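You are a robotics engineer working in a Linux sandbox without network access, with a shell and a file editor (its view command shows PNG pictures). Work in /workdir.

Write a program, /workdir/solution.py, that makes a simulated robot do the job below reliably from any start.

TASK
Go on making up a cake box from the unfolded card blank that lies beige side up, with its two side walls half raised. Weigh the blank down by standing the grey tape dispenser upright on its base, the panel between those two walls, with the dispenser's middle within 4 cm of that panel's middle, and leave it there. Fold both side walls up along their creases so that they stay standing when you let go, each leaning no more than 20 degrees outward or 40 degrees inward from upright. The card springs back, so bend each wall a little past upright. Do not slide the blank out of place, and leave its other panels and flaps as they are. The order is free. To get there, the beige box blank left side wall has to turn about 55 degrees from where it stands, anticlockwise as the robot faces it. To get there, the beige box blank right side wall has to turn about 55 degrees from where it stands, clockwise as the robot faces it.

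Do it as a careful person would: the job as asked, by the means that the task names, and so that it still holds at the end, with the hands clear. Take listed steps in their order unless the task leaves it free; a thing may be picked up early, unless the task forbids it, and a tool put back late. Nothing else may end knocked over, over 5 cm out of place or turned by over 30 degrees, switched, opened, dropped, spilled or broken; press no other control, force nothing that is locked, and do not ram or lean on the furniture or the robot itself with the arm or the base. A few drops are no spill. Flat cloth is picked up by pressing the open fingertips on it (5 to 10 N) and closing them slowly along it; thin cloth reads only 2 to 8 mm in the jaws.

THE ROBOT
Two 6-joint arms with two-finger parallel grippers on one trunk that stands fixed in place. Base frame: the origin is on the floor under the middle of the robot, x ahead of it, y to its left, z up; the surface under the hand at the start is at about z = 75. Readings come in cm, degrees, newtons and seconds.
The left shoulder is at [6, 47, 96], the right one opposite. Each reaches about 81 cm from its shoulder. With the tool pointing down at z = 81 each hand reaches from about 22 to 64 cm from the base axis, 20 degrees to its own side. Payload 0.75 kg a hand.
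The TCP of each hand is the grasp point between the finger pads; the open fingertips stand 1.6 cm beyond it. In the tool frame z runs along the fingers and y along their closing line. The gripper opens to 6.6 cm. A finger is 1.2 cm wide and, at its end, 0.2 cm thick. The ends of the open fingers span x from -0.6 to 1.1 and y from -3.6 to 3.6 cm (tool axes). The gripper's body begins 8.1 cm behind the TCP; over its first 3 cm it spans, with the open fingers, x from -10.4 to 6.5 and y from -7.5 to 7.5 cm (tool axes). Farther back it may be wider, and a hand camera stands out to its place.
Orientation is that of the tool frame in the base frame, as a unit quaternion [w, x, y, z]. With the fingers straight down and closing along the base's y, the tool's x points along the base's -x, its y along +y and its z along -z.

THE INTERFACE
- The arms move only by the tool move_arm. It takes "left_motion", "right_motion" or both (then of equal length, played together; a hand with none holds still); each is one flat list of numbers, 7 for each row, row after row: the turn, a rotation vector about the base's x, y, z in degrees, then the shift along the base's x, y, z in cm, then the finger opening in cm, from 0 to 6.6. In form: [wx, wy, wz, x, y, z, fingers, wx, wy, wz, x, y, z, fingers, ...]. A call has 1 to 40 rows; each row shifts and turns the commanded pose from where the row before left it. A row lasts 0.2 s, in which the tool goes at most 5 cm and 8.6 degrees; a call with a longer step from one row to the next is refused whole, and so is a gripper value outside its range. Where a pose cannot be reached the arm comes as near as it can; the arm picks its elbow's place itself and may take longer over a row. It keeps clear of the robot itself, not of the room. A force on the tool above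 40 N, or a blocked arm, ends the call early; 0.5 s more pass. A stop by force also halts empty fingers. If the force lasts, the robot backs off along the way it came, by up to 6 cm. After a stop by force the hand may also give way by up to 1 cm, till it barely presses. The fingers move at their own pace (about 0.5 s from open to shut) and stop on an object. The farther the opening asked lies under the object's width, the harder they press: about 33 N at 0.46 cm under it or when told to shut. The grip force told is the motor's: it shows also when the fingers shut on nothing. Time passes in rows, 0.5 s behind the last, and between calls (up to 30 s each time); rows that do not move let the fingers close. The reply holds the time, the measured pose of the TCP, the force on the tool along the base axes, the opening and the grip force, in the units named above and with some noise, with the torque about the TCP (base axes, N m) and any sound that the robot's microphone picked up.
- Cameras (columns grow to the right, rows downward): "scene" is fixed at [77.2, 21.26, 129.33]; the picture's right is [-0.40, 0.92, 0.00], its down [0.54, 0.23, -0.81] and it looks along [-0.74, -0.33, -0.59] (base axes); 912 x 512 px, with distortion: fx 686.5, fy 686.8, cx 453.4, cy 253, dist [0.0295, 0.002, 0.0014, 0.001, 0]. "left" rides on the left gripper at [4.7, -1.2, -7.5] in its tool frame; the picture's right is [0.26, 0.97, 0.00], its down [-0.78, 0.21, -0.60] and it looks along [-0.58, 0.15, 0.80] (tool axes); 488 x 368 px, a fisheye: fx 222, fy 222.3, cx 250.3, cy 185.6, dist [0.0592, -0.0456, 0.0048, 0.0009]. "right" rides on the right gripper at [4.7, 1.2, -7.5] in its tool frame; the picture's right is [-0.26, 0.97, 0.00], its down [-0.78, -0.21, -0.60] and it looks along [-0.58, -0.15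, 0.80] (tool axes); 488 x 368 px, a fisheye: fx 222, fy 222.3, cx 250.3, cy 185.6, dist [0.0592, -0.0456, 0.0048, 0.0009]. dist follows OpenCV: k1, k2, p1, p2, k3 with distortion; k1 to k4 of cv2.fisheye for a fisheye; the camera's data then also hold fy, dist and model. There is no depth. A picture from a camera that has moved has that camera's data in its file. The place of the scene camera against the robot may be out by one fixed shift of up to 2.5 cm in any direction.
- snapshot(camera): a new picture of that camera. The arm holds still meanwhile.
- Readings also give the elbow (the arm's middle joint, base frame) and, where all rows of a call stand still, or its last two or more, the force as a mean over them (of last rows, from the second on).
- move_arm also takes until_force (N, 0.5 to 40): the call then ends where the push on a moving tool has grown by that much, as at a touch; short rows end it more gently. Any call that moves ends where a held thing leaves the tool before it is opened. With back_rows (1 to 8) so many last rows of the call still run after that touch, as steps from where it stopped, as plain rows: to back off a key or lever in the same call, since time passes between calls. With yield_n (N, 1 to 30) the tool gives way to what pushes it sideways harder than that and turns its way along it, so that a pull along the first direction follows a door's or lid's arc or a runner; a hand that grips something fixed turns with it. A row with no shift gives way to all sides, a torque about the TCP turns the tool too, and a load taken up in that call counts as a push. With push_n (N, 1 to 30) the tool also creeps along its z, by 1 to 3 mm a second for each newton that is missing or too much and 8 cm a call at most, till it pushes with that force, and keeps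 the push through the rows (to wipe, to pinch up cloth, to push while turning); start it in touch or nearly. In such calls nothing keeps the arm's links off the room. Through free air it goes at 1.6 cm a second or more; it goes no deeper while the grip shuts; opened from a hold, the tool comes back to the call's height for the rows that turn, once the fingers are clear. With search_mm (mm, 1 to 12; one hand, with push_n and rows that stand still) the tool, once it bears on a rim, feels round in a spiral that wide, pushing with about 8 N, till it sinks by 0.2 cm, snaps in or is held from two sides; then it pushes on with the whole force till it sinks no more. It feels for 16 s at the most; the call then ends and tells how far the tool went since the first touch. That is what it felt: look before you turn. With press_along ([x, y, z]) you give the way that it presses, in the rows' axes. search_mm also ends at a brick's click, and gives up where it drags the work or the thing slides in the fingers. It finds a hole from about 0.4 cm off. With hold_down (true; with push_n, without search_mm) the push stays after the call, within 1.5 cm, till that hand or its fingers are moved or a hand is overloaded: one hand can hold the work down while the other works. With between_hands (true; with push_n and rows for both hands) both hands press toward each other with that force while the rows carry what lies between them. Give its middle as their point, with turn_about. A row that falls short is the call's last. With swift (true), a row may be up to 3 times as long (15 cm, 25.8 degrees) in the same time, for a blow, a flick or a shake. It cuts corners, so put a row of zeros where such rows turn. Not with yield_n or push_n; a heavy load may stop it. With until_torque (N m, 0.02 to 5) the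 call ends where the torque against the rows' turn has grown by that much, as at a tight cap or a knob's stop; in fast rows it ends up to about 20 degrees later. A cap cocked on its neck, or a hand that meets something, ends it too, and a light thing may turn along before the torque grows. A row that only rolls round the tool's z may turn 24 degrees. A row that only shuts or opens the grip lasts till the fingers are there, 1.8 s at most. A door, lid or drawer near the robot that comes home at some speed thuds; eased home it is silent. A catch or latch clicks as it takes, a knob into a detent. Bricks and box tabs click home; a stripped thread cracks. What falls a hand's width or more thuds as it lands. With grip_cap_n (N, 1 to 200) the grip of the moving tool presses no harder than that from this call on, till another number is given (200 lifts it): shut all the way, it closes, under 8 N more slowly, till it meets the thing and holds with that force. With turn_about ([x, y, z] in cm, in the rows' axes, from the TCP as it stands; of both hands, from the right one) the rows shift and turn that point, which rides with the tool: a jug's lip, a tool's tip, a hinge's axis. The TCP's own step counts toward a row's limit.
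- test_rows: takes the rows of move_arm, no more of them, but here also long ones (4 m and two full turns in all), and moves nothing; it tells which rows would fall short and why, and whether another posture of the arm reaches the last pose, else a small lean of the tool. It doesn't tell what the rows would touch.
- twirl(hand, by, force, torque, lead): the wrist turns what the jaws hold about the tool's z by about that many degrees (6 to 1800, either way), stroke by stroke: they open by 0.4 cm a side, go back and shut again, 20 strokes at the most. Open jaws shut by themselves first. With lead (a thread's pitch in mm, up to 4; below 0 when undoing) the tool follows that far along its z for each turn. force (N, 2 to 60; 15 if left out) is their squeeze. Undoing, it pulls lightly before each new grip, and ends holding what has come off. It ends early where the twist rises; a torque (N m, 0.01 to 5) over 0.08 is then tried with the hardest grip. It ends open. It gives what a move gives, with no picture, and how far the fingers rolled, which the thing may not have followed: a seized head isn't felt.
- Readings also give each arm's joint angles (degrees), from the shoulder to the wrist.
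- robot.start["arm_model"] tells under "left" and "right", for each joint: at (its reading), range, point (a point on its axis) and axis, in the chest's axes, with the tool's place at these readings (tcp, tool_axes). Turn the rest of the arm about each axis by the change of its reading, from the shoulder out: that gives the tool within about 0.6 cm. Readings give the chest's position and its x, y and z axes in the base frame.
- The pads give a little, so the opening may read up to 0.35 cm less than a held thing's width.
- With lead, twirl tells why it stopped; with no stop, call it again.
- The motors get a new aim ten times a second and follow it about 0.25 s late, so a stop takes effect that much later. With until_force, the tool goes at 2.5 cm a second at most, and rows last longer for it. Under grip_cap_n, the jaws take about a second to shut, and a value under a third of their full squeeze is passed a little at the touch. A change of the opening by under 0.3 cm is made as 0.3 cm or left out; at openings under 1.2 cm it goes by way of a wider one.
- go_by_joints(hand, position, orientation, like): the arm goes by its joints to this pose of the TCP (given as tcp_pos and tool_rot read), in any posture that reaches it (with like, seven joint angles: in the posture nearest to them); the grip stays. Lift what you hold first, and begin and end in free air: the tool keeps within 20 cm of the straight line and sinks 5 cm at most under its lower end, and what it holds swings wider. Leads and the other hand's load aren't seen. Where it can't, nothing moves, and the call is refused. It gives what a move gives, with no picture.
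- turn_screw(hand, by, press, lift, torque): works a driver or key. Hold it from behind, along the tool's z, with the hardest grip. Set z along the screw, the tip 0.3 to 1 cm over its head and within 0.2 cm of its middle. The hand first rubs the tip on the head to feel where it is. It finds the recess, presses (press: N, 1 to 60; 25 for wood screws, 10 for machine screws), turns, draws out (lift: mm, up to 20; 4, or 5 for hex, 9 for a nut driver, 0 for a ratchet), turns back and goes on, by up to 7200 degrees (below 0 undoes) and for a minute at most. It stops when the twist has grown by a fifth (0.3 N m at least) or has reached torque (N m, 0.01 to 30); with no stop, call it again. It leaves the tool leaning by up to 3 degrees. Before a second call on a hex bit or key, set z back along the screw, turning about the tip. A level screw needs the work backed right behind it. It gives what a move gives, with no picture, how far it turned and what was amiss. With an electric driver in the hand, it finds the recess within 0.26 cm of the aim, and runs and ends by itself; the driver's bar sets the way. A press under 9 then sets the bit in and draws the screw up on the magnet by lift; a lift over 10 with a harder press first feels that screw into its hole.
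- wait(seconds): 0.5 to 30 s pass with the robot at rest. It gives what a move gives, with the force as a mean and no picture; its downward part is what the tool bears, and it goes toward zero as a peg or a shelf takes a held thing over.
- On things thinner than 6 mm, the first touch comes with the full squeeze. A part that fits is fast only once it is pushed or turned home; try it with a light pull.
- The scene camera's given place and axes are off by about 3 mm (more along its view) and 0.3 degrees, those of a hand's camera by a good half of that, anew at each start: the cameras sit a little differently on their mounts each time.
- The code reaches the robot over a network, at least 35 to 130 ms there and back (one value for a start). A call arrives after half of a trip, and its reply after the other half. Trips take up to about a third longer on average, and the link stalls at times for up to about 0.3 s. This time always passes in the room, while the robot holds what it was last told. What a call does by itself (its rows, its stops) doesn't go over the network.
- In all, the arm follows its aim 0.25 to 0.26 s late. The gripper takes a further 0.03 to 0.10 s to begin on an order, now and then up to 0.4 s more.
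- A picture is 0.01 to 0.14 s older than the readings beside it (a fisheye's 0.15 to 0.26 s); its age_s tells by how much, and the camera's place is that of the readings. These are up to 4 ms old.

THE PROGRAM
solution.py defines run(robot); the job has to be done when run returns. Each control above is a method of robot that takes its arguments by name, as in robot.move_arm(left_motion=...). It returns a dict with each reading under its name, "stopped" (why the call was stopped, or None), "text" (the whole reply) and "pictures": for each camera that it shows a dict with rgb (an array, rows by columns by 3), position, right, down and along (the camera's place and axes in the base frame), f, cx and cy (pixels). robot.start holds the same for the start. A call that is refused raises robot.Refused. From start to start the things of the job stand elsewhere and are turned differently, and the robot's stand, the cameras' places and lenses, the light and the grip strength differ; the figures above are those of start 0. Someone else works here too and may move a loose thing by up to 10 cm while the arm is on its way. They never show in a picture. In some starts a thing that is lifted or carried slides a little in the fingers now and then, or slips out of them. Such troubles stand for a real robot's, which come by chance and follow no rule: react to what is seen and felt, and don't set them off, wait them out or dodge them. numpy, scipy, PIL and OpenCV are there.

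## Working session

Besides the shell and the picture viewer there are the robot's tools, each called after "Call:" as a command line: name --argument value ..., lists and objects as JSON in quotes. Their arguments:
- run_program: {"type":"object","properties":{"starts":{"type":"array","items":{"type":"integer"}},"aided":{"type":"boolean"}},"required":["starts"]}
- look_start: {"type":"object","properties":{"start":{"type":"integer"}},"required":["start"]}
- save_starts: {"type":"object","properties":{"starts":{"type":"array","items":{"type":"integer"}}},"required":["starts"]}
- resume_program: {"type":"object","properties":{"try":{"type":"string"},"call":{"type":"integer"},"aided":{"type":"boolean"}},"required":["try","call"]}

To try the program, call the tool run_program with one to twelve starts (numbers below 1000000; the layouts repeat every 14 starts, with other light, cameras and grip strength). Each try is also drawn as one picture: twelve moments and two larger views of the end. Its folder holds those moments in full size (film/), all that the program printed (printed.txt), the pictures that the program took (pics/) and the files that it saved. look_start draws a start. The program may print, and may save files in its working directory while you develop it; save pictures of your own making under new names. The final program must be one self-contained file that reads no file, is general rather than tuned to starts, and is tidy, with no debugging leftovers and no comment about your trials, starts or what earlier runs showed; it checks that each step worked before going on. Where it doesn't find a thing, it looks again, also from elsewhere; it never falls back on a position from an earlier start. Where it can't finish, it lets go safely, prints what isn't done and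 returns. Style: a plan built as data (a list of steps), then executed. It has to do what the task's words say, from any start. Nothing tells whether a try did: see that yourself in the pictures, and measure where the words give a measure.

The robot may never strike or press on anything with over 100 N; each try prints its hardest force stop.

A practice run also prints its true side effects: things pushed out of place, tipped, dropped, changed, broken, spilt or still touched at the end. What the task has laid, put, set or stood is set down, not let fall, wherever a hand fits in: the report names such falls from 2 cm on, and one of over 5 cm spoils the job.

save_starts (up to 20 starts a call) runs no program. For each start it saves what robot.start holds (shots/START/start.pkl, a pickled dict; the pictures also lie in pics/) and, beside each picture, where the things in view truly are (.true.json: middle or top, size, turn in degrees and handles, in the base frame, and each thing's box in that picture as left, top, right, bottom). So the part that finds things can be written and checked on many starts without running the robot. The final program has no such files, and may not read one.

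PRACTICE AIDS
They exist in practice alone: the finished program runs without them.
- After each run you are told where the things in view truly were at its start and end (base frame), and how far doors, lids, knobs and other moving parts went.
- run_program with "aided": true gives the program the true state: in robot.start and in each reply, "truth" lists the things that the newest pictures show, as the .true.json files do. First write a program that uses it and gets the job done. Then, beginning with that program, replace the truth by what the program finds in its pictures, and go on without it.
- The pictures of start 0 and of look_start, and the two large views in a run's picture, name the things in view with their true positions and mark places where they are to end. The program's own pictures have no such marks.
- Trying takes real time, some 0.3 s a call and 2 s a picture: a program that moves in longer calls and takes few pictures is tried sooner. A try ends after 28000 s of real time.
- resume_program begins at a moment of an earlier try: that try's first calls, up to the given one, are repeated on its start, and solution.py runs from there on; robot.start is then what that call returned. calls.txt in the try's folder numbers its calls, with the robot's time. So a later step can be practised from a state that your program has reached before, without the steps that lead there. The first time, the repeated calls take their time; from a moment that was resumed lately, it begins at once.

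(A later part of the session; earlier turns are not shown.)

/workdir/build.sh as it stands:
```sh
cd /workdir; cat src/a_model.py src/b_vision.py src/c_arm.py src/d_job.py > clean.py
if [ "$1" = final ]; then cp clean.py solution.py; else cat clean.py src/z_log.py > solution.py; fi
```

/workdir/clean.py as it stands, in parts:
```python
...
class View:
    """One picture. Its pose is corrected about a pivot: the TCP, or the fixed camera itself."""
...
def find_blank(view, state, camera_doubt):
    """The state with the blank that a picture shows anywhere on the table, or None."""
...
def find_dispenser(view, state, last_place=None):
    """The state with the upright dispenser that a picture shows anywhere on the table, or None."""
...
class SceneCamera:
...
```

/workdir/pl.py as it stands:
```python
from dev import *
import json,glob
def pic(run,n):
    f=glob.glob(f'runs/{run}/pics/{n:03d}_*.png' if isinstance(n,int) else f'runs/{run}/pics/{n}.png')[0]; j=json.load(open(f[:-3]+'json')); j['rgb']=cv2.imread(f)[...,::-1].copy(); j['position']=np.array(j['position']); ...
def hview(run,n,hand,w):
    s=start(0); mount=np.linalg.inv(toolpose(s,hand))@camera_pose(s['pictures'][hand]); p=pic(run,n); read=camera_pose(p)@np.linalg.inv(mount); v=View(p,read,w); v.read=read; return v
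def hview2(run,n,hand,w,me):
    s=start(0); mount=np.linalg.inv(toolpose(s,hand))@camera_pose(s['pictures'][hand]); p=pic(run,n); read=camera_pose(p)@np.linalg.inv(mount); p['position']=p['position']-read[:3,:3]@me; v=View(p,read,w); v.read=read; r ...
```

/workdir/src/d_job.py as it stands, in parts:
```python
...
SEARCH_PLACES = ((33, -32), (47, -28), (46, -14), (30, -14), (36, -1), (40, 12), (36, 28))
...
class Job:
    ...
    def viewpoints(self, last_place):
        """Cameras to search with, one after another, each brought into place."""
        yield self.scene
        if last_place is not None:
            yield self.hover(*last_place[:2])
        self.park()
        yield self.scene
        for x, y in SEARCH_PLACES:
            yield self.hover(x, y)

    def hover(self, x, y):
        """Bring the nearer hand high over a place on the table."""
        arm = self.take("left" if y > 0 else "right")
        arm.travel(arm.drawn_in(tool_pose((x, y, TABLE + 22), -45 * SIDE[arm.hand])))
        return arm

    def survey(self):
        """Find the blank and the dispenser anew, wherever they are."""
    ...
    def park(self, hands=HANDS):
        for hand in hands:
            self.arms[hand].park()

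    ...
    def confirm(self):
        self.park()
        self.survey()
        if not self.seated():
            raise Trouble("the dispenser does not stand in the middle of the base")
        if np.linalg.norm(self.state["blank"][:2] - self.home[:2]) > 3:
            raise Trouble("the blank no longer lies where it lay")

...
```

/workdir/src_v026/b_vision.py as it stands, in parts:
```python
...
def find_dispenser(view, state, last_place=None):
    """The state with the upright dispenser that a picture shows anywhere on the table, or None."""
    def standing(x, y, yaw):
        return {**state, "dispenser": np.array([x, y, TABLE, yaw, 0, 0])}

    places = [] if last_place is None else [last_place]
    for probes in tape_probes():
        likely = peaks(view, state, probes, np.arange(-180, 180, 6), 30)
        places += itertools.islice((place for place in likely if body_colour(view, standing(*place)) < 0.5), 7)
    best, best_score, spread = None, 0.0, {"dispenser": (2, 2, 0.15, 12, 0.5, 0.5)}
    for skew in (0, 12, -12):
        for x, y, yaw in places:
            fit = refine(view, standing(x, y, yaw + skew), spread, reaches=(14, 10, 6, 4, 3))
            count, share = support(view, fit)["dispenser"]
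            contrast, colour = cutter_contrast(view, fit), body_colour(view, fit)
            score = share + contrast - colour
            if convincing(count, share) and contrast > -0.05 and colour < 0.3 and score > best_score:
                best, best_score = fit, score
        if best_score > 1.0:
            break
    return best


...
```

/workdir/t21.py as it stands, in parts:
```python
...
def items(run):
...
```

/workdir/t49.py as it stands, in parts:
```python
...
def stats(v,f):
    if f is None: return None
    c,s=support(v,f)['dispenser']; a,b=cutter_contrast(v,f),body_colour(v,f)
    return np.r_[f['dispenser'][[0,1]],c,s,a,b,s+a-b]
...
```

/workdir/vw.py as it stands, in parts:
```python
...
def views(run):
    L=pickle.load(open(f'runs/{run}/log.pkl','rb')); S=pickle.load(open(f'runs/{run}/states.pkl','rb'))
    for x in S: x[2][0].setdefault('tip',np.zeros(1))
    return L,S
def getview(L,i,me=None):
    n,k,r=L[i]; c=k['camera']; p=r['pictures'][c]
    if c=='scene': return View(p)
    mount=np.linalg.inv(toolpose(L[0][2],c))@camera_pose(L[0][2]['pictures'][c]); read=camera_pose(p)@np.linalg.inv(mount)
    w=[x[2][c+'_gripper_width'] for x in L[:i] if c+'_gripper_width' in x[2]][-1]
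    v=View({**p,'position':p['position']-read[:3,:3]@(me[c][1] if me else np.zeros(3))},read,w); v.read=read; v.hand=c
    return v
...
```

```bash
cd /workdir && grep -n "^PUSH_DEPTH\|^PUSH_CLIMB" src/d_job.py | cut -c1-30; cat > t50.py <<'EOF'
import os; os.environ['OMP_NUM_THREADS']='1'; os.environ['OPENBLAS_NUM_THREADS']='1'
from vw import *
from pl import *
from t49 import stats
from multiprocessing import Pool
def one(run):
    L,S=views(run); out=[]; hand=0
    for i,k,(st,arms,ih,se) in S:
        if L[i][0]!='snapshot' or 'dispenser' not in st: continue
        st={a:b for a,b in st.items() if a in('blank','walls','front','dispenser','tip')}; st.setdefault('front',np.array([11.5])); st.setdefault('tip',np.zeros(1))
        last=st['dispenser'][[0,1,3]]; cam=L[i][1]['camera']
        if k=='survey' and cam=='scene':
            v=View(L[i][2]['pictures']['scene']); s=find_blank(v,dict(walls=st['walls'],camera=se),SceneCamera.doubt)
            if s is None: continue
        elif k=='look' and hand<1:
            v=getview(L,i,arms)
            if v.read[2,3]<88: continue
            hand+=1; s={**st,'camera':arms[v.hand][0]}; del s['dispenser']
        else: continue
        r=stats(v,find_dispenser(v,s,last))
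        out.append((cam=='scene',run,i,np.full(7,-1.) if r is None else r-np.r_[last[:2],[0]*5]))
    return out
if __name__=='__main__':
    runs=[r.split('/')[1] for r in sorted(glob.glob('runs/0[1-9]*/states.pkl')) if int(r[5:8])>=14]; R=sum(Pool().map(one,runs),[])
    for sc in (True,False):
        Q=sorted([r for r in R if r[0]==sc],key=lambda r:r[3][-1]); print(len(Q),'median',Q[len(Q)//2][3][-1]); print(*Q[:9],sep='\n')
EOF
time python3 t50.py
```

```text
169:PUSH_DEPTH = 1.5  # how fa
170:PUSH_CLIMB = 0.4  # how fa
32 median 1.3161622996880071
(True, '027_start67', 68, array([ 0.67, -0.02, 87.  ,  0.84,  0.25,  0.14,  0.95]))
(True, '014_start53', 78, array([ 0.42, -0.22, 83.  ,  0.76,  0.27,  0.  ,  1.03]))
(True, '014_start45', 62, array([ 0.13, -0.27, 84.  ,  0.82,  0.27,  0.05,  1.05]))
(True, '015_start55', 61, array([ 0.64, -0.47, 65.  ,  0.71,  0.4 ,  0.06,  1.05]))
(True, '015_start43', 122, array([  0.41,  -0.4 , 122.  ,   0.9 ,   0.25,   0.07,   1.08]))
(True, '018_start55', 86, array([ 2.98, -0.29, 71.  ,  0.74,  0.44,  0.07,  1.11]))
(True, '014_start44', 61, array([ 0.84, -0.01, 67.  ,  0.75,  0.42,  0.05,  1.13]))
(True, '016_start55', 103, array([ 1.04,  2.67, 77.  ,  0.83,  0.39,  0.07,  1.15]))
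(True, '017_start55', 78, array([ 2.32, -0.4 , 75.  ,  0.82,  0.42,  0.06,  1.18]))
24 median 1.1431976623011326
(False, '024_start61', 46, array([-1.42, -0.44, 50.  ,  0.69,  0.  ,  0.  ,  0.69]))
(False, '018_start50', 30, array([-0.1 ,  0.95, 37.  ,  0.76,  0.04,  0.  ,  0.79]))
(False, '016_start50', 30, array([-0.19,  0.9 , 37.  ,  0.74,  0.07,  0.01,  0.8 ]))
(False, '018_start55', 36, array([ 1.47, -0.97, 56.  ,  0.62,  0.31,  0.03,  0.9 ]))
(False, '016_start55', 48, array([ 0.52,  0.13, 45.  ,  0.59,  0.35,  0.01,  0.93]))
(False, '015_start52', 39, array([ 0.81, -0.17, 86.  ,  0.93,  0.  ,  0.  ,  0.93]))
(False, '017_start55', 30, array([ 1.  , -0.5 , 50.  ,  0.65,  0.3 ,  0.  ,  0.95]))
(False, '027_start64', 12, array([-0.2 , -0.36, 55.  ,  1.  ,  0.  ,  0.  ,  1.  ]))
(False, '015_start54', 39, array([ 0.15, -0.44, 91.  ,  0.86,  0.26,  0.03,  1.09]))
real	2m2.750s
user	3m8.001s
sys	0m27.160s
```

```bash
cd /workdir && python3 - <<'EOF'
p='src/d_job.py'; s=open(p).read()
old='''        yield self.scene
        if last_place is not None:
            yield self.hover(*last_place[:2])
        self.park()
        yield self.scene
        for x, y in SEARCH_PLACES:'''
new='''        self.park()
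        yield self.scene
        if last_place is not None:
            yield self.hover(*last_place[:2])
        for x, y in SEARCH_PLACES:'''
assert old in s; s=s.replace(old,new)
old='''        self.park()
        self.survey()
'''
assert old in s; s=s.replace(old,'        self.survey()\n')
open(p,'w').write(s)
p='src/b_vision.py'; s=open(p).read()
old='''    best, best_score, spread = None, 0.0, {"dispenser": (2, 2, 0.15, 12, 0.5, 0.5)}
'''
new='''    best, best_score = None, 0.75  # other yellowish things score less
    spread = {"dispenser": (2, 2, 0.15, 12, 0.5, 0.5)}
'''
assert old in s; s=s.replace(old,new)
open(p,'w').write(s)
EOF
sh build.sh final; awk 'length>120{print FILENAME": "FNR}' solution.py
(python3 fake.py 9 "mover(-6,-4)" 2>&1 | tail -9) > /tmp/f1 & (python3 fake.py 13 slip stop 2>&1 | tail -3) > /tmp/f2; wait; cat /tmp/f1 /tmp/f2; python3 fake.py 3 blind 2>&1 | tail -4
```

```text
stand the dispenser on the base: the dispenser is not where it was seen
  grip right
  released [ 28.7   -1.49  75.04 164.93   0.25   0.09]
  grip left
  released [ 43.18  16.49  75.04 179.78  -0.32   0.07]
  push right 45.0 113
  push left 45.0 113
Done: the dispenser stands on the base and both side walls are up.
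9 113 calls [  1.48  -0.01   0.   179.78   0.     0.  ] [96. 96.] [] 56
  push left 45.0 113
Done: the dispenser stands on the base and both side walls are up.
13 99 calls [   1.56   -0.53    0.   -161.76    0.      0.  ] [96. 96.] [] 55
  push right 45.0 113
  push left 45.0 113
Done: the dispenser stands on the base and both side walls are up.
3 93 calls [   1.48   -0.44    0.   -161.8     0.      0.  ] [96. 96.] [] 39
```

```bash
cd /workdir && cp -r src src_v032 && cp solution.py final_032.py && cmp solution.py clean.py && grep -c "_pk\|open(" solution.py
```

```text
0
```

Call:
run_program --starts '[70,71,72,73,74,75,76]'

```text
start 70: the program ran to its end; ended at 167 s after 80 calls; force stops 0; side effects: none; picture: runs/032_start70/film.png
truly, at the start (base frame, cm): tape dispenser middle [30.0, -15.8, 78.6], turned -12.0 degrees; beige box blank middle [33.4, 9.1, 75.0], turned 90.0 degrees; beige box blank left side wall middle [33.4, -0.2, 77.4], turned to 44.9 degrees (shut 90.0, open 0.0); beige box blank right side wall middle [33.4, 18.4, 77.4], turned to 44.9 degrees (shut 90.0, open 0.0); top green box blank tuck flap middle [49.8, 31.3, 75.8], turned to -0.1 degrees (shut 90.0, open 0.0); green box blank tuck flap middle [49.5, 31.9, 75.4], turned to 0.0 degrees (shut 90.0, open 0.0); green box blank tuck flap middle [50.1, 32.6, 75.6], turned to -0.0 degrees (shut 90.0, open 0.0); green box blank tuck flap middle [50.2, 34.6, 75.2], turned to 0.0 degrees (shut 90.0, open 0.0); beige box blank left front hook flap middle [23.5, -1.3, 76.2], turned to 6.5 degrees (shut 90.0, open 0.0); beige box blank left back hook flap middle [43.4, -1.3, 75.4], turned to 5.6 degrees (shut 90.0, open 0.0); beige box blank right back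 hook flap middle [43.4, 19.5, 75.6], turned to 8.6 degrees (shut 90.0, open 0.0); top green box blank lid middle [56.8, 31.4, 75.8], turned to 0.0 degrees (shut 90.0, open 0.0); green box blank lid middle [57.1, 32.5, 75.6], turned to 0.0 degrees (shut 90.0, open 0.0); green box blank lid middle [57.2, 34.2, 75.2], turned to 0.0 degrees (shut 90.0, open 0.0); top green box blank right dust flap middle [56.7, 40.3, 75.8], turned to -0.0 degrees (shut 90.0, open 0.0); green box blank right dust flap middle [56.3, 41.0, 75.4], turned to -0.0 degrees (shut 90.0, open 0.0)
truly, at the end (base frame, cm): tape dispenser middle [34.7, 8.8, 78.7], turned -167.0 degrees; beige box blank middle [33.4, 9.3, 75.0], turned 90.0 degrees; beige box blank left side wall middle [33.5, 2.7, 78.4], turned to 96.6 degrees (shut 90.0, open 0.0); beige box blank right side wall middle [33.4, 15.9, 78.4], turned to 96.0 degrees (shut 90.0, open 0.0); order card middle [45.0, -40.0, 75.0], turned -88.0 degrees; ink pad middle [44.9, -55.5, 75.7], turned -90.0 degrees; green box blank tuck flap middle [50.2, 34.6, 75.2], turned to 0.0 degrees (shut 90.0, open 0.0); green box blank tuck flap middle [50.2, 34.5, 75.0], turned to 0.0 degrees (shut 90.0, open 0.0); green box blank tuck flap middle [50.2, 34.3, 75.1], turned to 0.0 degrees (shut 90.0, open 0.0); green box blank tuck flap middle [49.5, 31.9, 75.4], turned to 0.0 degrees (shut 90.0, open 0.0); green box blank tuck flap middle [50.1, 32.6, 75.6], turned to -0.0 degrees (shut 90.0, open 0.0); green box blank tuck flap middle [49.6, 32.2, 75.4], turned to 0.0 degrees (shut 90.0, open 0.0); green box blank tuck flap middle [50.1, 32.6, 75.5], turned to -0.0 degrees (shut 90.0, open 0.0); green box blank tuck flap middle [49.6, 32.1, 75.3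], turned to 0.0 degrees (shut 90.0, open 0.0); top green box blank tuck flap middle [49.8, 31.3, 75.8], turned to -0.1 degrees (shut 90.0, open 0.0); green box blank tuck flap middle [49.8, 31.3, 75.7], turned to -0.1 degrees (shut 90.0, open 0.0)
truly, parts that move: beige box blank left side wall turns from 90 (shut) to 0 (open) degrees: 44.9 at the start, 44.5 to 113.3 on the way, 96.6 at the end; beige box blank right side wall turns from 90 (shut) to 0 (open) degrees: 44.9 at the start, 44.7 to 112.8 on the way, 96 at the end; top green box blank tuck flap turns from 90 (shut) to 0 (open) degrees: -0.1 at the start, -0.1 to -0.1 on the way, -0.1 at the end; green box blank tuck flap turns from 90 (shut) to 0 (open) degrees: 0 at the start, 0 to 0 on the way, 0 at the end; green box blank tuck flap turns from 90 (shut) to 0 (open) degrees: -0 at the start, -0 to -0 on the way, -0 at the end; green box blank tuck flap turns from 90 (shut) to 0 (open) degrees: 0 at the start, 0 to 0 on the way, 0 at the end; beige box blank left front hook flap turns from 90 (shut) to 0 (open) degrees: 6.5 at the start, 6.5 to 6.8 on the way, 6.7 at the end; beige box blank left back hook flap turns from 90 (shut) to 0 (open) degrees: 5.6 at the start, 5.6 to 5.7 on the way, 5.7 at the end
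stand the dispenser on the base: the dispenser is not where it was seen
Done: the dispenser stands on the base and both side walls are up.

start 71: the program ran to its end; ended at 199 s after 111 calls; force stops 0; side effects: none; picture: runs/032_start71/film.png
truly, at the start (base frame, cm): tape dispenser middle [35.1, -17.0, 78.6], turned -175.0 degrees; beige box blank middle [38.1, 18.1, 75.0], turned 90.0 degrees; beige box blank left side wall middle [38.1, 8.8, 77.4], turned to 44.9 degrees (shut 90.0, open 0.0); beige box blank right side wall middle [38.1, 27.4, 77.4], turned to 44.9 degrees (shut 90.0, open 0.0); beige box blank left front hook flap middle [28.2, 7.7, 76.2], turned to 6.5 degrees (shut 90.0, open 0.0); beige box blank right front hook flap middle [28.3, 28.5, 76.4], turned to 10.5 degrees (shut 90.0, open 0.0); beige box blank right back hook flap middle [48.1, 28.5, 75.6], turned to 8.6 degrees (shut 90.0, open 0.0); beige box blank front wall middle [28.8, 18.1, 75.7], turned to 11.5 degrees (shut 90.0, open 0.0); top green box blank tuck flap middle [54.8, 41.3, 75.8], turned to -0.1 degrees (shut 90.0, open 0.0); green box blank tuck flap middle [54.8, 41.3, 75.7], turned to -0.1 degrees (shut 90.0, open 0.0); green box blank tuck flap middle [54.5, 41.9, 75.4], turned to 0.0 degrees (shut 90.0, open 0.0); green box blank tuck flap middle [54.6, 42.1, 75.3], turned to 0.0 degrees (shut 90.0, open 0.0); green box blank tuck flap middle [55.1, 42.6, 75.6], turned to -0.0 degrees (shut 90.0, open 0.0); beige box blank left back hook flap middle [48.1, 7.7, 75.4], turned to 5.6 degrees (shut 90.0, open 0.0); green box blank tuck flap middle [55.2, 44.6, 75.2], turned to 0.0 degrees (shut 90.0, open 0.0); beige box blank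 back wall middle [47.6, 18.1, 75.0], turned to -0.0 degrees (shut 90.0, open 0.0)
truly, at the end (base frame, cm): tape dispenser middle [39.1, 17.3, 78.7], turned -2.0 degrees; beige box blank middle [38.3, 18.0, 75.0], turned 90.0 degrees; beige box blank left side wall middle [38.3, 11.3, 78.4], turned to 94.7 degrees (shut 90.0, open 0.0); beige box blank right side wall middle [38.3, 24.7, 78.4], turned to 94.1 degrees (shut 90.0, open 0.0); beige box blank right front hook flap middle [28.3, 28.4, 75.9], turned to 10.6 degrees (shut 90.0, open 0.0); ink pad middle [49.9, -45.5, 75.7], turned -90.0 degrees; beige box blank right back hook flap middle [48.3, 28.4, 75.6], turned to 8.6 degrees (shut 90.0, open 0.0); green box blank tuck flap middle [54.5, 41.9, 75.4], turned to 0.0 degrees (shut 90.0, open 0.0); green box blank tuck flap middle [54.6, 42.2, 75.4], turned to 0.0 degrees (shut 90.0, open 0.0); top green box blank tuck flap middle [54.8, 41.3, 75.8], turned to -0.1 degrees (shut 90.0, open 0.0); green box blank tuck flap middle [54.6, 42.1, 75.3], turned to 0.0 degrees (shut 90.0, open 0.0); green box blank tuck flap middle [54.8, 41.3, 75.7], turned to -0.1 degrees (shut 90.0, open 0.0); green box blank tuck flap middle [55.1, 42.6, 75.6], turned to -0.0 degrees (shut 90.0, open 0.0); green box blank tuck flap middle [55.1, 42.6, 75.5], turned to -0.0 degrees (shut 90.0, open 0.0); green box blank tuck flap middle [55.2, 44.6, 75.2], turned to 0.0 degrees (shut 90.0, open 0.0); green box blank tuck flap middle [55.2, 44.3, 75.1], turned to 0.0 degrees (shut 90.0, open 0.0)
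truly, parts that move: beige box blank left side wall turns from 90 (shut) to 0 (open) degrees: 44.9 at the start, 44.7 to 111.1 on the way, 94.7 at the end; beige box blank right side wall turns from 90 (shut) to 0 (open) degrees: 44.9 at the start, 44.7 to 110.9 on the way, 94.1 at the end; beige box blank left front hook flap turns from 90 (shut) to 0 (open) degrees: 6.5 at the start, 6.5 to 6.8 on the way, 6.6 at the end; beige box blank right front hook flap turns from 90 (shut) to 0 (open) degrees: 10.5 at the start, 10.5 to 10.9 on the way, 10.6 at the end; beige box blank right back hook flap turns from 90 (shut) to 0 (open) degrees: 8.6 at the start, 8.6 to 8.7 on the way, 8.6 at the end; beige box blank front wall turns from 90 (shut) to 0 (open) degrees: 11.5 at the start, 1.1 to 11.5 on the way, 2.8 at the end; top green box blank tuck flap turns from 90 (shut) to 0 (open) degrees: -0.1 at the start, -0.1 to -0.1 on the way, -0.1 at the end; green box blank tuck flap turns from 90 (shut) to 0 (open) degrees: -0.1 at the start, -0.1 to -0.1 on the way, -0.1 at the end
Done: the dispenser stands on the base and both side walls are up.

start 72: the program ran to its end; ended at 130 s after 69 calls; force stops 0; side effects: none; picture: runs/032_start72/film.png
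truly, at the start (base frame, cm): tape dispenser middle [36.4, -17.2, 78.6], turned -156.0 degrees; beige box blank middle [38.9, 9.3, 75.0], turned 90.0 degrees; beige box blank left side wall middle [38.9, 0.0, 77.4], turned to 44.9 degrees (shut 90.0, open 0.0); beige box blank right side wall middle [38.9, 18.6, 77.4], turned to 44.9 degrees (shut 90.0, open 0.0); beige box blank right front hook flap middle [29.1, 19.7, 76.4], turned to 10.5 degrees (shut 90.0, open 0.0); beige box blank left front hook flap middle [29.0, -1.1, 76.2], turned to 6.5 degrees (shut 90.0, open 0.0); beige box blank right back hook flap middle [48.9, 19.7, 75.6], turned to 8.6 degrees (shut 90.0, open 0.0); beige box blank front wall middle [29.5, 9.3, 75.7], turned to 11.5 degrees (shut 90.0, open 0.0); beige box blank left back hook flap middle [48.9, -1.1, 75.4], turned to 5.6 degrees (shut 90.0, open 0.0); top green box blank tuck flap middle [54.8, 36.3, 75.8], turned to -0.1 degrees (shut 90.0, open 0.0); green box blank tuck flap middle [54.5, 37.0, 75.4], turned to 0.0 degrees (shut 90.0, open 0.0); green box blank tuck flap middle [55.1, 37.6, 75.6], turned to -0.0 degrees (shut 90.0, open 0.0); beige box blank back wall middle [48.3, 9.3, 75.0], turned to -0.0 degrees (shut 90.0, open 0.0); green box blank tuck flap middle [55.2, 39.6, 75.2], turned to 0.0 degrees (shut 90.0, open 0.0); beige box blank right dust flap middle [57.7, 14.0, 75.7], turned to 163.6 degrees (shut 90.0, open 0.0); top green box blank left dust flap middle [62.0, 27.5, 75.8], turned to 0.0 degrees (shut 90.0, open 0.0)
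truly, at the end (base frame, cm): tape dispenser middle [40.4, 8.7, 78.7], turned -164.0 degrees; beige box blank middle [39.2, 9.0, 75.0], turned 91.0 degrees; beige box blank left side wall middle [39.3, 2.5, 78.4], turned to 98.0 degrees (shut 90.0, open 0.0); beige box blank right side wall middle [39.1, 15.8, 78.4], turned to 92.6 degrees (shut 90.0, open 0.0); ink pad middle [49.9, -50.5, 75.7], turned -90.0 degrees; beige box blank right front hook flap middle [29.1, 19.2, 75.9], turned to 10.7 degrees (shut 90.0, open 0.0); order card middle [50.0, -35.0, 75.0], turned -88.0 degrees; green box blank tuck flap middle [54.5, 37.0, 75.4], turned to 0.0 degrees (shut 90.0, open 0.0); green box blank tuck flap middle [54.6, 37.1, 75.3], turned to 0.0 degrees (shut 90.0, open 0.0); top green box blank tuck flap middle [54.8, 36.3, 75.8], turned to -0.1 degrees (shut 90.0, open 0.0); green box blank tuck flap middle [54.8, 36.3, 75.7], turned to -0.1 degrees (shut 90.0, open 0.0); ink pad lid middle [57.1, -50.5, 75.2], turned to 180.0 degrees (shut 0.0, open 180.0); marker pen middle [53.0, -62.0, 75.9], turned -2.0 degrees; beige box blank right back hook flap middle [49.1, 19.5, 75.6], turned to 8.7 degrees (shut 90.0, open 0.0); top green box blank lid middle [61.8, 36.4, 75.8], turned to 0.0 degrees (shut 90.0, open 0.0); beige box blank front wall middle [29.8, 8.8, 75.2], turned to 3.3 degrees (shut 90.0, open 0.0)
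truly, parts that move: beige box blank left side wall turns from 90 (shut) to 0 (open) degrees: 44.9 at the start, 44.5 to 114.5 on the way, 98 at the end; beige box blank right side wall turns from 90 (shut) to 0 (open) degrees: 44.9 at the start, 44.7 to 109.4 on the way, 92.6 at the end; beige box blank right front hook flap turns from 90 (shut) to 0 (open) degrees: 10.5 at the start, 10.5 to 10.7 on the way, 10.7 at the end; beige box blank left front hook flap turns from 90 (shut) to 0 (open) degrees: 6.5 at the start, 6.5 to 6.8 on the way, 6.7 at the end; beige box blank right back hook flap turns from 90 (shut) to 0 (open) degrees: 8.6 at the start, 8.6 to 8.8 on the way, 8.7 at the end; beige box blank front wall turns from 90 (shut) to 0 (open) degrees: 11.5 at the start, 3.2 to 11.5 on the way, 3.3 at the end; beige box blank left back hook flap turns from 90 (shut) to 0 (open) degrees: 5.6 at the start, 5.6 to 5.7 on the way, 5.7 at the end; top green box blank tuck flap turns from 90 (shut) to 0 (open) degrees: -0.1 at the start, -0.1 to -0.1 on the way, -0.1 at the end
Done: the dispenser stands on the base and both side walls are up.

start 73: the program ran to its end; ended at 136 s after 71 calls; force stops 0; side effects: none; picture: runs/032_start73/film.png
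truly, at the start (base frame, cm): tape dispenser middle [36.5, -13.6, 78.6], turned -50.0 degrees; beige box blank middle [38.1, 12.2, 75.0], turned 90.0 degrees; beige box blank left side wall middle [38.1, 2.9, 77.4], turned to 44.9 degrees (shut 90.0, open 0.0); beige box blank right side wall middle [38.1, 21.5, 77.4], turned to 44.9 degrees (shut 90.0, open 0.0); beige box blank left back hook flap middle [48.1, 1.8, 75.4], turned to 5.6 degrees (shut 90.0, open 0.0); beige box blank left front hook flap middle [28.2, 1.8, 76.2], turned to 6.5 degrees (shut 90.0, open 0.0); beige box blank right front hook flap middle [28.3, 22.6, 76.4], turned to 10.5 degrees (shut 90.0, open 0.0); beige box blank right back hook flap middle [48.1, 22.6, 75.6], turned to 8.6 degrees (shut 90.0, open 0.0); top green box blank tuck flap middle [54.8, 41.3, 75.8], turned to -0.1 degrees (shut 90.0, open 0.0); order card middle [50.0, -30.0, 75.0], turned -88.0 degrees; green box blank tuck flap middle [54.5, 41.9, 75.4], turned to 0.0 degrees (shut 90.0, open 0.0); green box blank tuck flap middle [55.1, 42.6, 75.6], turned to -0.0 degrees (shut 90.0, open 0.0); green box blank tuck flap middle [55.2, 44.6, 75.2], turned to 0.0 degrees (shut 90.0, open 0.0); beige box blank left dust flap middle [56.9, 7.5, 75.7], turned to 163.6 degrees (shut 90.0, open 0.0); beige box blank back wall middle [47.6, 12.2, 75.0], turned to -0.0 degrees (shut 90.0, open 0.0); beige box blank front wall middle [28.7, 12.2, 75.7], turned to 11.5 degrees (shut 90.0, open 0.0)
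truly, at the end (base frame, cm): tape dispenser middle [39.6, 11.6, 78.7], turned -160.0 degrees; beige box blank middle [38.3, 11.9, 75.0], turned 91.0 degrees; beige box blank left side wall middle [38.5, 5.3, 78.4], turned to 95.4 degrees (shut 90.0, open 0.0); beige box blank right side wall middle [38.2, 18.7, 78.4], turned to 93.7 degrees (shut 90.0, open 0.0); beige box blank right front hook flap middle [28.2, 22.2, 75.9], turned to 10.7 degrees (shut 90.0, open 0.0); ink pad middle [49.9, -45.5, 75.7], turned -90.0 degrees; green box blank tuck flap middle [54.5, 41.9, 75.4], turned to 0.0 degrees (shut 90.0, open 0.0); top green box blank tuck flap middle [54.8, 41.3, 75.8], turned to -0.1 degrees (shut 90.0, open 0.0); green box blank tuck flap middle [54.6, 42.1, 75.3], turned to 0.0 degrees (shut 90.0, open 0.0); green box blank tuck flap middle [54.8, 41.3, 75.7], turned to -0.1 degrees (shut 90.0, open 0.0); order card middle [50.0, -30.0, 75.0], turned -88.0 degrees; marker pen middle [53.0, -57.0, 75.9], turned -2.0 degrees; beige box blank right back hook flap middle [48.2, 22.5, 75.6], turned to 8.7 degrees (shut 90.0, open 0.0); ink pad lid middle [57.1, -45.5, 75.2], turned to 180.0 degrees (shut 0.0, open 180.0); beige box blank front wall middle [28.9, 11.8, 75.2], turned to 3.4 degrees (shut 90.0, open 0.0); top green box blank lid middle [61.8, 41.4, 75.8], turned to 0.0 degrees (shut 90.0, open 0.0)
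truly, parts that move: beige box blank left side wall turns from 90 (shut) to 0 (open) degrees: 44.9 at the start, 44.6 to 112 on the way, 95.4 at the end; beige box blank right side wall turns from 90 (shut) to 0 (open) degrees: 44.9 at the start, 44.7 to 110.1 on the way, 93.7 at the end; beige box blank left back hook flap turns from 90 (shut) to 0 (open) degrees: 5.6 at the start, 5.6 to 5.7 on the way, 5.7 at the end; beige box blank left front hook flap turns from 90 (shut) to 0 (open) degrees: 6.5 at the start, 6.5 to 6.7 on the way, 6.7 at the end; beige box blank right front hook flap turns from 90 (shut) to 0 (open) degrees: 10.5 at the start, 10.5 to 10.7 on the way, 10.7 at the end; beige box blank right back hook flap turns from 90 (shut) to 0 (open) degrees: 8.6 at the start, 8.6 to 8.7 on the way, 8.7 at the end; top green box blank tuck flap turns from 90 (shut) to 0 (open) degrees: -0.1 at the start, -0.1 to -0.1 on the way, -0.1 at the end; green box blank tuck flap turns from 90 (shut) to 0 (open) degrees: 0 at the start, 0 to 0 on the way, 0 at the end
Done: the dispenser stands on the base and both side walls are up.

start 74: the program ran to its end; ended at 153 s after 76 calls; force stops 0; side effects: none; picture: runs/032_start74/film.png
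truly, at the start (base frame, cm): tape dispenser middle [43.6, -19.1, 78.6], turned -55.0 degrees; beige box blank middle [46.8, 5.1, 75.0], turned 90.0 degrees; beige box blank left side wall middle [46.8, -4.2, 77.4], turned to 44.9 degrees (shut 90.0, open 0.0); beige box blank right side wall middle [46.8, 14.4, 77.4], turned to 44.9 degrees (shut 90.0, open 0.0); beige box blank right front hook flap middle [37.0, 15.5, 76.4], turned to 10.5 degrees (shut 90.0, open 0.0); beige box blank front wall middle [37.4, 5.1, 75.7], turned to 11.5 degrees (shut 90.0, open 0.0); beige box blank left front hook flap middle [36.9, -5.3, 76.2], turned to 6.5 degrees (shut 90.0, open 0.0); beige box blank right back hook flap middle [56.8, 15.5, 75.6], turned to 8.6 degrees (shut 90.0, open 0.0); beige box blank back wall middle [56.2, 5.1, 75.0], turned to -0.0 degrees (shut 90.0, open 0.0); beige box blank right dust flap middle [65.6, 9.8, 75.7], turned to 163.6 degrees (shut 90.0, open 0.0); beige box blank left back hook flap middle [56.8, -5.3, 75.4], turned to 5.6 degrees (shut 90.0, open 0.0); beige box blank lid middle [65.6, 5.1, 75.0], turned to 0.0 degrees (shut 90.0, open 0.0); top green box blank tuck flap middle [59.8, 36.3, 75.8], turned to -0.1 degrees (shut 90.0, open 0.0); green box blank tuck flap middle [59.5, 37.0, 75.4], turned to 0.0 degrees (shut 90.0, open 0.0); beige box blank left dust flap middle [65.6, 0.4, 75.7], turned to 163.6 degrees (shut 90.0, open 0.0); top green box blank left dust flap middle [67.0, 27.5, 75.8], turned to 0.0 degrees (shut 90.0, open 0.0)
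truly, at the end (base frame, cm): tape dispenser middle [48.0, 4.5, 78.7], turned -166.0 degrees; beige box blank middle [47.0, 5.1, 75.0], turned 90.0 degrees; beige box blank left side wall middle [47.0, -1.6, 78.4], turned to 95.5 degrees (shut 90.0, open 0.0); beige box blank right side wall middle [47.0, 11.7, 78.4], turned to 95.0 degrees (shut 90.0, open 0.0); ink pad middle [54.9, -50.5, 75.7], turned -90.0 degrees; order card middle [55.0, -35.0, 75.0], turned -88.0 degrees; beige box blank right front hook flap middle [36.9, 15.4, 75.8], turned to 10.6 degrees (shut 90.0, open 0.0); green box blank tuck flap middle [59.5, 37.0, 75.4], turned to 0.0 degrees (shut 90.0, open 0.0); green box blank tuck flap middle [59.6, 37.1, 75.3], turned to 0.0 degrees (shut 90.0, open 0.0); top green box blank tuck flap middle [59.8, 36.3, 75.8], turned to -0.1 degrees (shut 90.0, open 0.0); green box blank tuck flap middle [59.8, 36.3, 75.7], turned to -0.1 degrees (shut 90.0, open 0.0); green box blank tuck flap middle [60.1, 37.6, 75.6], turned to -0.0 degrees (shut 90.0, open 0.0); green box blank tuck flap middle [60.2, 39.6, 75.2], turned to 0.0 degrees (shut 90.0, open 0.0); ink pad lid middle [62.1, -50.5, 75.2], turned to 180.0 degrees (shut 0.0, open 180.0); marker pen middle [58.0, -62.0, 75.9], turned -2.0 degrees; top green box blank right dust flap middle [66.6, 45.3, 75.8], turned to -0.0 degrees (shut 90.0, open 0.0)
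truly, parts that move: beige box blank left side wall turns from 90 (shut) to 0 (open) degrees: 44.9 at the start, 44.5 to 112.2 on the way, 95.5 at the end; beige box blank right side wall turns from 90 (shut) to 0 (open) degrees: 44.9 at the start, 44.6 to 111.8 on the way, 95 at the end; beige box blank right front hook flap turns from 90 (shut) to 0 (open) degrees: 10.5 at the start, 10.5 to 10.7 on the way, 10.6 at the end; beige box blank front wall turns from 90 (shut) to 0 (open) degrees: 11.5 at the start, 2.1 to 11.5 on the way, 2.1 at the end; beige box blank left front hook flap turns from 90 (shut) to 0 (open) degrees: 6.5 at the start, 6.5 to 6.7 on the way, 6.7 at the end; beige box blank right back hook flap turns from 90 (shut) to 0 (open) degrees: 8.6 at the start, 8.6 to 8.8 on the way, 8.7 at the end; beige box blank back wall turns from 90 (shut) to 0 (open) degrees: -0 at the start, -0 to -0 on the way, 0 at the end; beige box blank right dust flap turns from 90 (shut) to 0 (open) degrees: 163.6 at the start, 163.3 to 163.6 on the way, 163.3 at the end
stand the dispenser on the base: the dispenser is not where it was seen
Done: the dispenser stands on the base and both side walls are up.

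start 75: the program ran to its end; ended at 159 s after 80 calls; force stops 0; side effects: none; picture: runs/032_start75/film.png
truly, at the start (base frame, cm): tape dispenser middle [41.4, -32.1, 78.6], turned 163.0 degrees; beige box blank middle [45.4, 3.2, 75.0], turned 90.0 degrees; beige box blank left side wall middle [45.4, -6.1, 77.4], turned to 44.9 degrees (shut 90.0, open 0.0); beige box blank right side wall middle [45.4, 12.5, 77.4], turned to 44.9 degrees (shut 90.0, open 0.0); beige box blank right front hook flap middle [35.6, 13.6, 76.4], turned to 10.5 degrees (shut 90.0, open 0.0); beige box blank left front hook flap middle [35.5, -7.2, 76.2], turned to 6.5 degrees (shut 90.0, open 0.0); beige box blank front wall middle [36.0, 3.2, 75.7], turned to 11.5 degrees (shut 90.0, open 0.0); beige box blank left back hook flap middle [55.4, -7.2, 75.4], turned to 5.6 degrees (shut 90.0, open 0.0); beige box blank right back hook flap middle [55.4, 13.6, 75.6], turned to 8.6 degrees (shut 90.0, open 0.0); order card middle [55.0, -40.0, 75.0], turned -88.0 degrees; beige box blank back wall middle [54.8, 3.2, 75.0], turned to -0.0 degrees (shut 90.0, open 0.0); beige box blank left dust flap middle [64.2, -1.5, 75.7], turned to 163.6 degrees (shut 90.0, open 0.0); top green box blank tuck flap middle [59.8, 31.3, 75.8], turned to -0.1 degrees (shut 90.0, open 0.0); green box blank tuck flap middle [59.5, 31.9, 75.4], turned to 0.0 degrees (shut 90.0, open 0.0); beige box blank right dust flap middle [64.2, 7.8, 75.7], turned to 163.6 degrees (shut 90.0, open 0.0); desk fan vanes middle [79.3, -14.0, 101.5], turned to -0.0 degrees (shut 0.0, open 180.0)
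truly, at the end (base frame, cm): tape dispenser middle [46.9, 2.7, 78.7], turned -166.0 degrees; beige box blank middle [45.6, 3.3, 75.0], turned 90.0 degrees; beige box blank left side wall middle [45.6, -3.4, 78.4], turned to 94.7 degrees (shut 90.0, open 0.0); beige box blank right side wall middle [45.5, 10.0, 78.4], turned to 94.2 degrees (shut 90.0, open 0.0); order card middle [55.0, -40.0, 75.0], turned -88.0 degrees; ink pad middle [54.9, -55.5, 75.7], turned -90.0 degrees; beige box blank right front hook flap middle [35.6, 13.7, 76.0], turned to 10.6 degrees (shut 90.0, open 0.0); green box blank tuck flap middle [59.5, 31.9, 75.4], turned to 0.0 degrees (shut 90.0, open 0.0); green box blank tuck flap middle [59.6, 32.1, 75.3], turned to 0.0 degrees (shut 90.0, open 0.0); top green box blank tuck flap middle [59.8, 31.3, 75.8], turned to -0.1 degrees (shut 90.0, open 0.0); green box blank tuck flap middle [59.8, 31.3, 75.7], turned to -0.1 degrees (shut 90.0, open 0.0); ink pad lid middle [62.1, -55.5, 75.2], turned to 180.0 degrees (shut 0.0, open 180.0); beige box blank left front hook flap middle [35.6, -7.1, 75.8], turned to 6.7 degrees (shut 90.0, open 0.0); marker pen middle [58.0, -67.0, 75.9], turned -2.0 degrees
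truly, parts that move: beige box blank left side wall turns from 90 (shut) to 0 (open) degrees: 44.9 at the start, 44.5 to 111.5 on the way, 94.7 at the end; beige box blank right side wall turns from 90 (shut) to 0 (open) degrees: 44.9 at the start, 44.7 to 110.6 on the way, 94.2 at the end; beige box blank right front hook flap turns from 90 (shut) to 0 (open) degrees: 10.5 at the start, 10.5 to 10.7 on the way, 10.6 at the end; beige box blank left front hook flap turns from 90 (shut) to 0 (open) degrees: 6.5 at the start, 6.5 to 6.7 on the way, 6.7 at the end; beige box blank front wall turns from 90 (shut) to 0 (open) degrees: 11.5 at the start, 4.9 to 11.5 on the way, 5 at the end; beige box blank left back hook flap turns from 90 (shut) to 0 (open) degrees: 5.6 at the start, 5.6 to 5.7 on the way, 5.7 at the end; beige box blank right back hook flap turns from 90 (shut) to 0 (open) degrees: 8.6 at the start, 8.6 to 8.7 on the way, 8.7 at the end; beige box blank back wall turns from 90 (shut) to 0 (open) degrees: -0 at the start, -0 to -0 on the way, 0 at the end
stand the dispenser on the base: the dispenser is not where it was seen
Done: the dispenser stands on the base and both side walls are up.

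start 76: the program ran to its end; ended at 237 s after 126 calls; force stops 0; side effects: none; picture: runs/032_start76/film.png
truly, at the start (base frame, cm): tape dispenser middle [42.4, -19.6, 78.6], turned -76.0 degrees; beige box blank middle [43.9, 16.6, 75.0], turned 90.0 degrees; beige box blank left side wall middle [43.9, 7.3, 77.4], turned to 44.9 degrees (shut 90.0, open 0.0); beige box blank right side wall middle [43.9, 25.9, 77.4], turned to 44.9 degrees (shut 90.0, open 0.0); beige box blank left front hook flap middle [34.0, 6.2, 76.2], turned to 6.5 degrees (shut 90.0, open 0.0); beige box blank right front hook flap middle [34.1, 27.0, 76.4], turned to 10.5 degrees (shut 90.0, open 0.0); beige box blank front wall middle [34.5, 16.6, 75.7], turned to 11.5 degrees (shut 90.0, open 0.0); beige box blank right back hook flap middle [53.9, 27.0, 75.6], turned to 8.6 degrees (shut 90.0, open 0.0); beige box blank left back hook flap middle [53.9, 6.2, 75.4], turned to 5.6 degrees (shut 90.0, open 0.0); beige box blank back wall middle [53.4, 16.6, 75.0], turned to -0.0 degrees (shut 90.0, open 0.0); top green box blank tuck flap middle [59.8, 41.3, 75.8], turned to -0.1 degrees (shut 90.0, open 0.0); green box blank tuck flap middle [59.5, 41.9, 75.4], turned to 0.0 degrees (shut 90.0, open 0.0); green box blank tuck flap middle [60.2, 44.6, 75.2], turned to 0.0 degrees (shut 90.0, open 0.0); beige box blank right dust flap middle [62.7, 21.2, 75.7], turned to 163.6 degrees (shut 90.0, open 0.0); top green box blank left dust flap middle [67.0, 32.5, 75.8], turned to 0.0 degrees (shut 90.0, open 0.0); top green box blank lid middle [66.8, 41.4, 75.8], turned to 0.0 degrees (shut 90.0, open 0.0)
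truly, at the end (base frame, cm): tape dispenser middle [45.6, 16.3, 78.7], turned -179.0 degrees; beige box blank middle [44.2, 16.4, 75.0], turned 90.0 degrees; beige box blank left side wall middle [44.2, 9.9, 78.4], turned to 97.3 degrees (shut 90.0, open 0.0); beige box blank right side wall middle [44.3, 23.1, 78.4], turned to 95.4 degrees (shut 90.0, open 0.0); beige box blank right front hook flap middle [34.4, 26.9, 76.4], turned to 10.7 degrees (shut 90.0, open 0.0); ink pad middle [54.9, -45.5, 75.7], turned -90.0 degrees; beige box blank front wall middle [34.9, 16.5, 75.7], turned to 10.7 degrees (shut 90.0, open 0.0); beige box blank right back hook flap middle [54.3, 26.8, 75.6], turned to 8.7 degrees (shut 90.0, open 0.0); green box blank tuck flap middle [59.5, 41.9, 75.4], turned to 0.0 degrees (shut 90.0, open 0.0); top green box blank tuck flap middle [59.8, 41.3, 75.8], turned to -0.1 degrees (shut 90.0, open 0.0); green box blank tuck flap middle [59.6, 42.1, 75.3], turned to 0.0 degrees (shut 90.0, open 0.0); green box blank tuck flap middle [59.8, 41.3, 75.7], turned to -0.1 degrees (shut 90.0, open 0.0); order card middle [55.0, -30.0, 75.0], turned -88.0 degrees; marker pen middle [58.0, -57.0, 75.9], turned -2.0 degrees; ink pad lid middle [62.1, -45.5, 75.2], turned to 180.0 degrees (shut 0.0, open 180.0); sponge middle [58.0, -67.0, 76.6]
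truly, parts that move: beige box blank left side wall turns from 90 (shut) to 0 (open) degrees: 44.9 at the start, 44.8 to 113.9 on the way, 97.3 at the end; beige box blank right side wall turns from 90 (shut) to 0 (open) degrees: 44.9 at the start, 44.7 to 112.1 on the way, 95.4 at the end; beige box blank left front hook flap turns from 90 (shut) to 0 (open) degrees: 6.5 at the start, 6.5 to 6.7 on the way, 6.7 at the end; beige box blank right front hook flap turns from 90 (shut) to 0 (open) degrees: 10.5 at the start, 10.5 to 10.7 on the way, 10.7 at the end; beige box blank front wall turns from 90 (shut) to 0 (open) degrees: 11.5 at the start, 8.7 to 11.5 on the way, 10.7 at the end; beige box blank right back hook flap turns from 90 (shut) to 0 (open) degrees: 8.6 at the start, 8.6 to 8.7 on the way, 8.7 at the end; beige box blank left back hook flap turns from 90 (shut) to 0 (open) degrees: 5.6 at the start, 5.6 to 5.7 on the way, 5.7 at the end; beige box blank back wall turns from 90 (shut) to 0 (open) degrees: -0 at the start, -0 to -0 on the way, 0 at the end
stand the dispenser on the base: the dispenser is not where it was seen
Done: the dispenser stands on the base and both side walls are up.
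```

```bash
cd /workdir && cmp solution.py final_032.py && cmp solution.py runs/032_start70/solution.py && echo same; ls runs | tail -3
```

```text
same
032_start74
032_start75
032_start76
```

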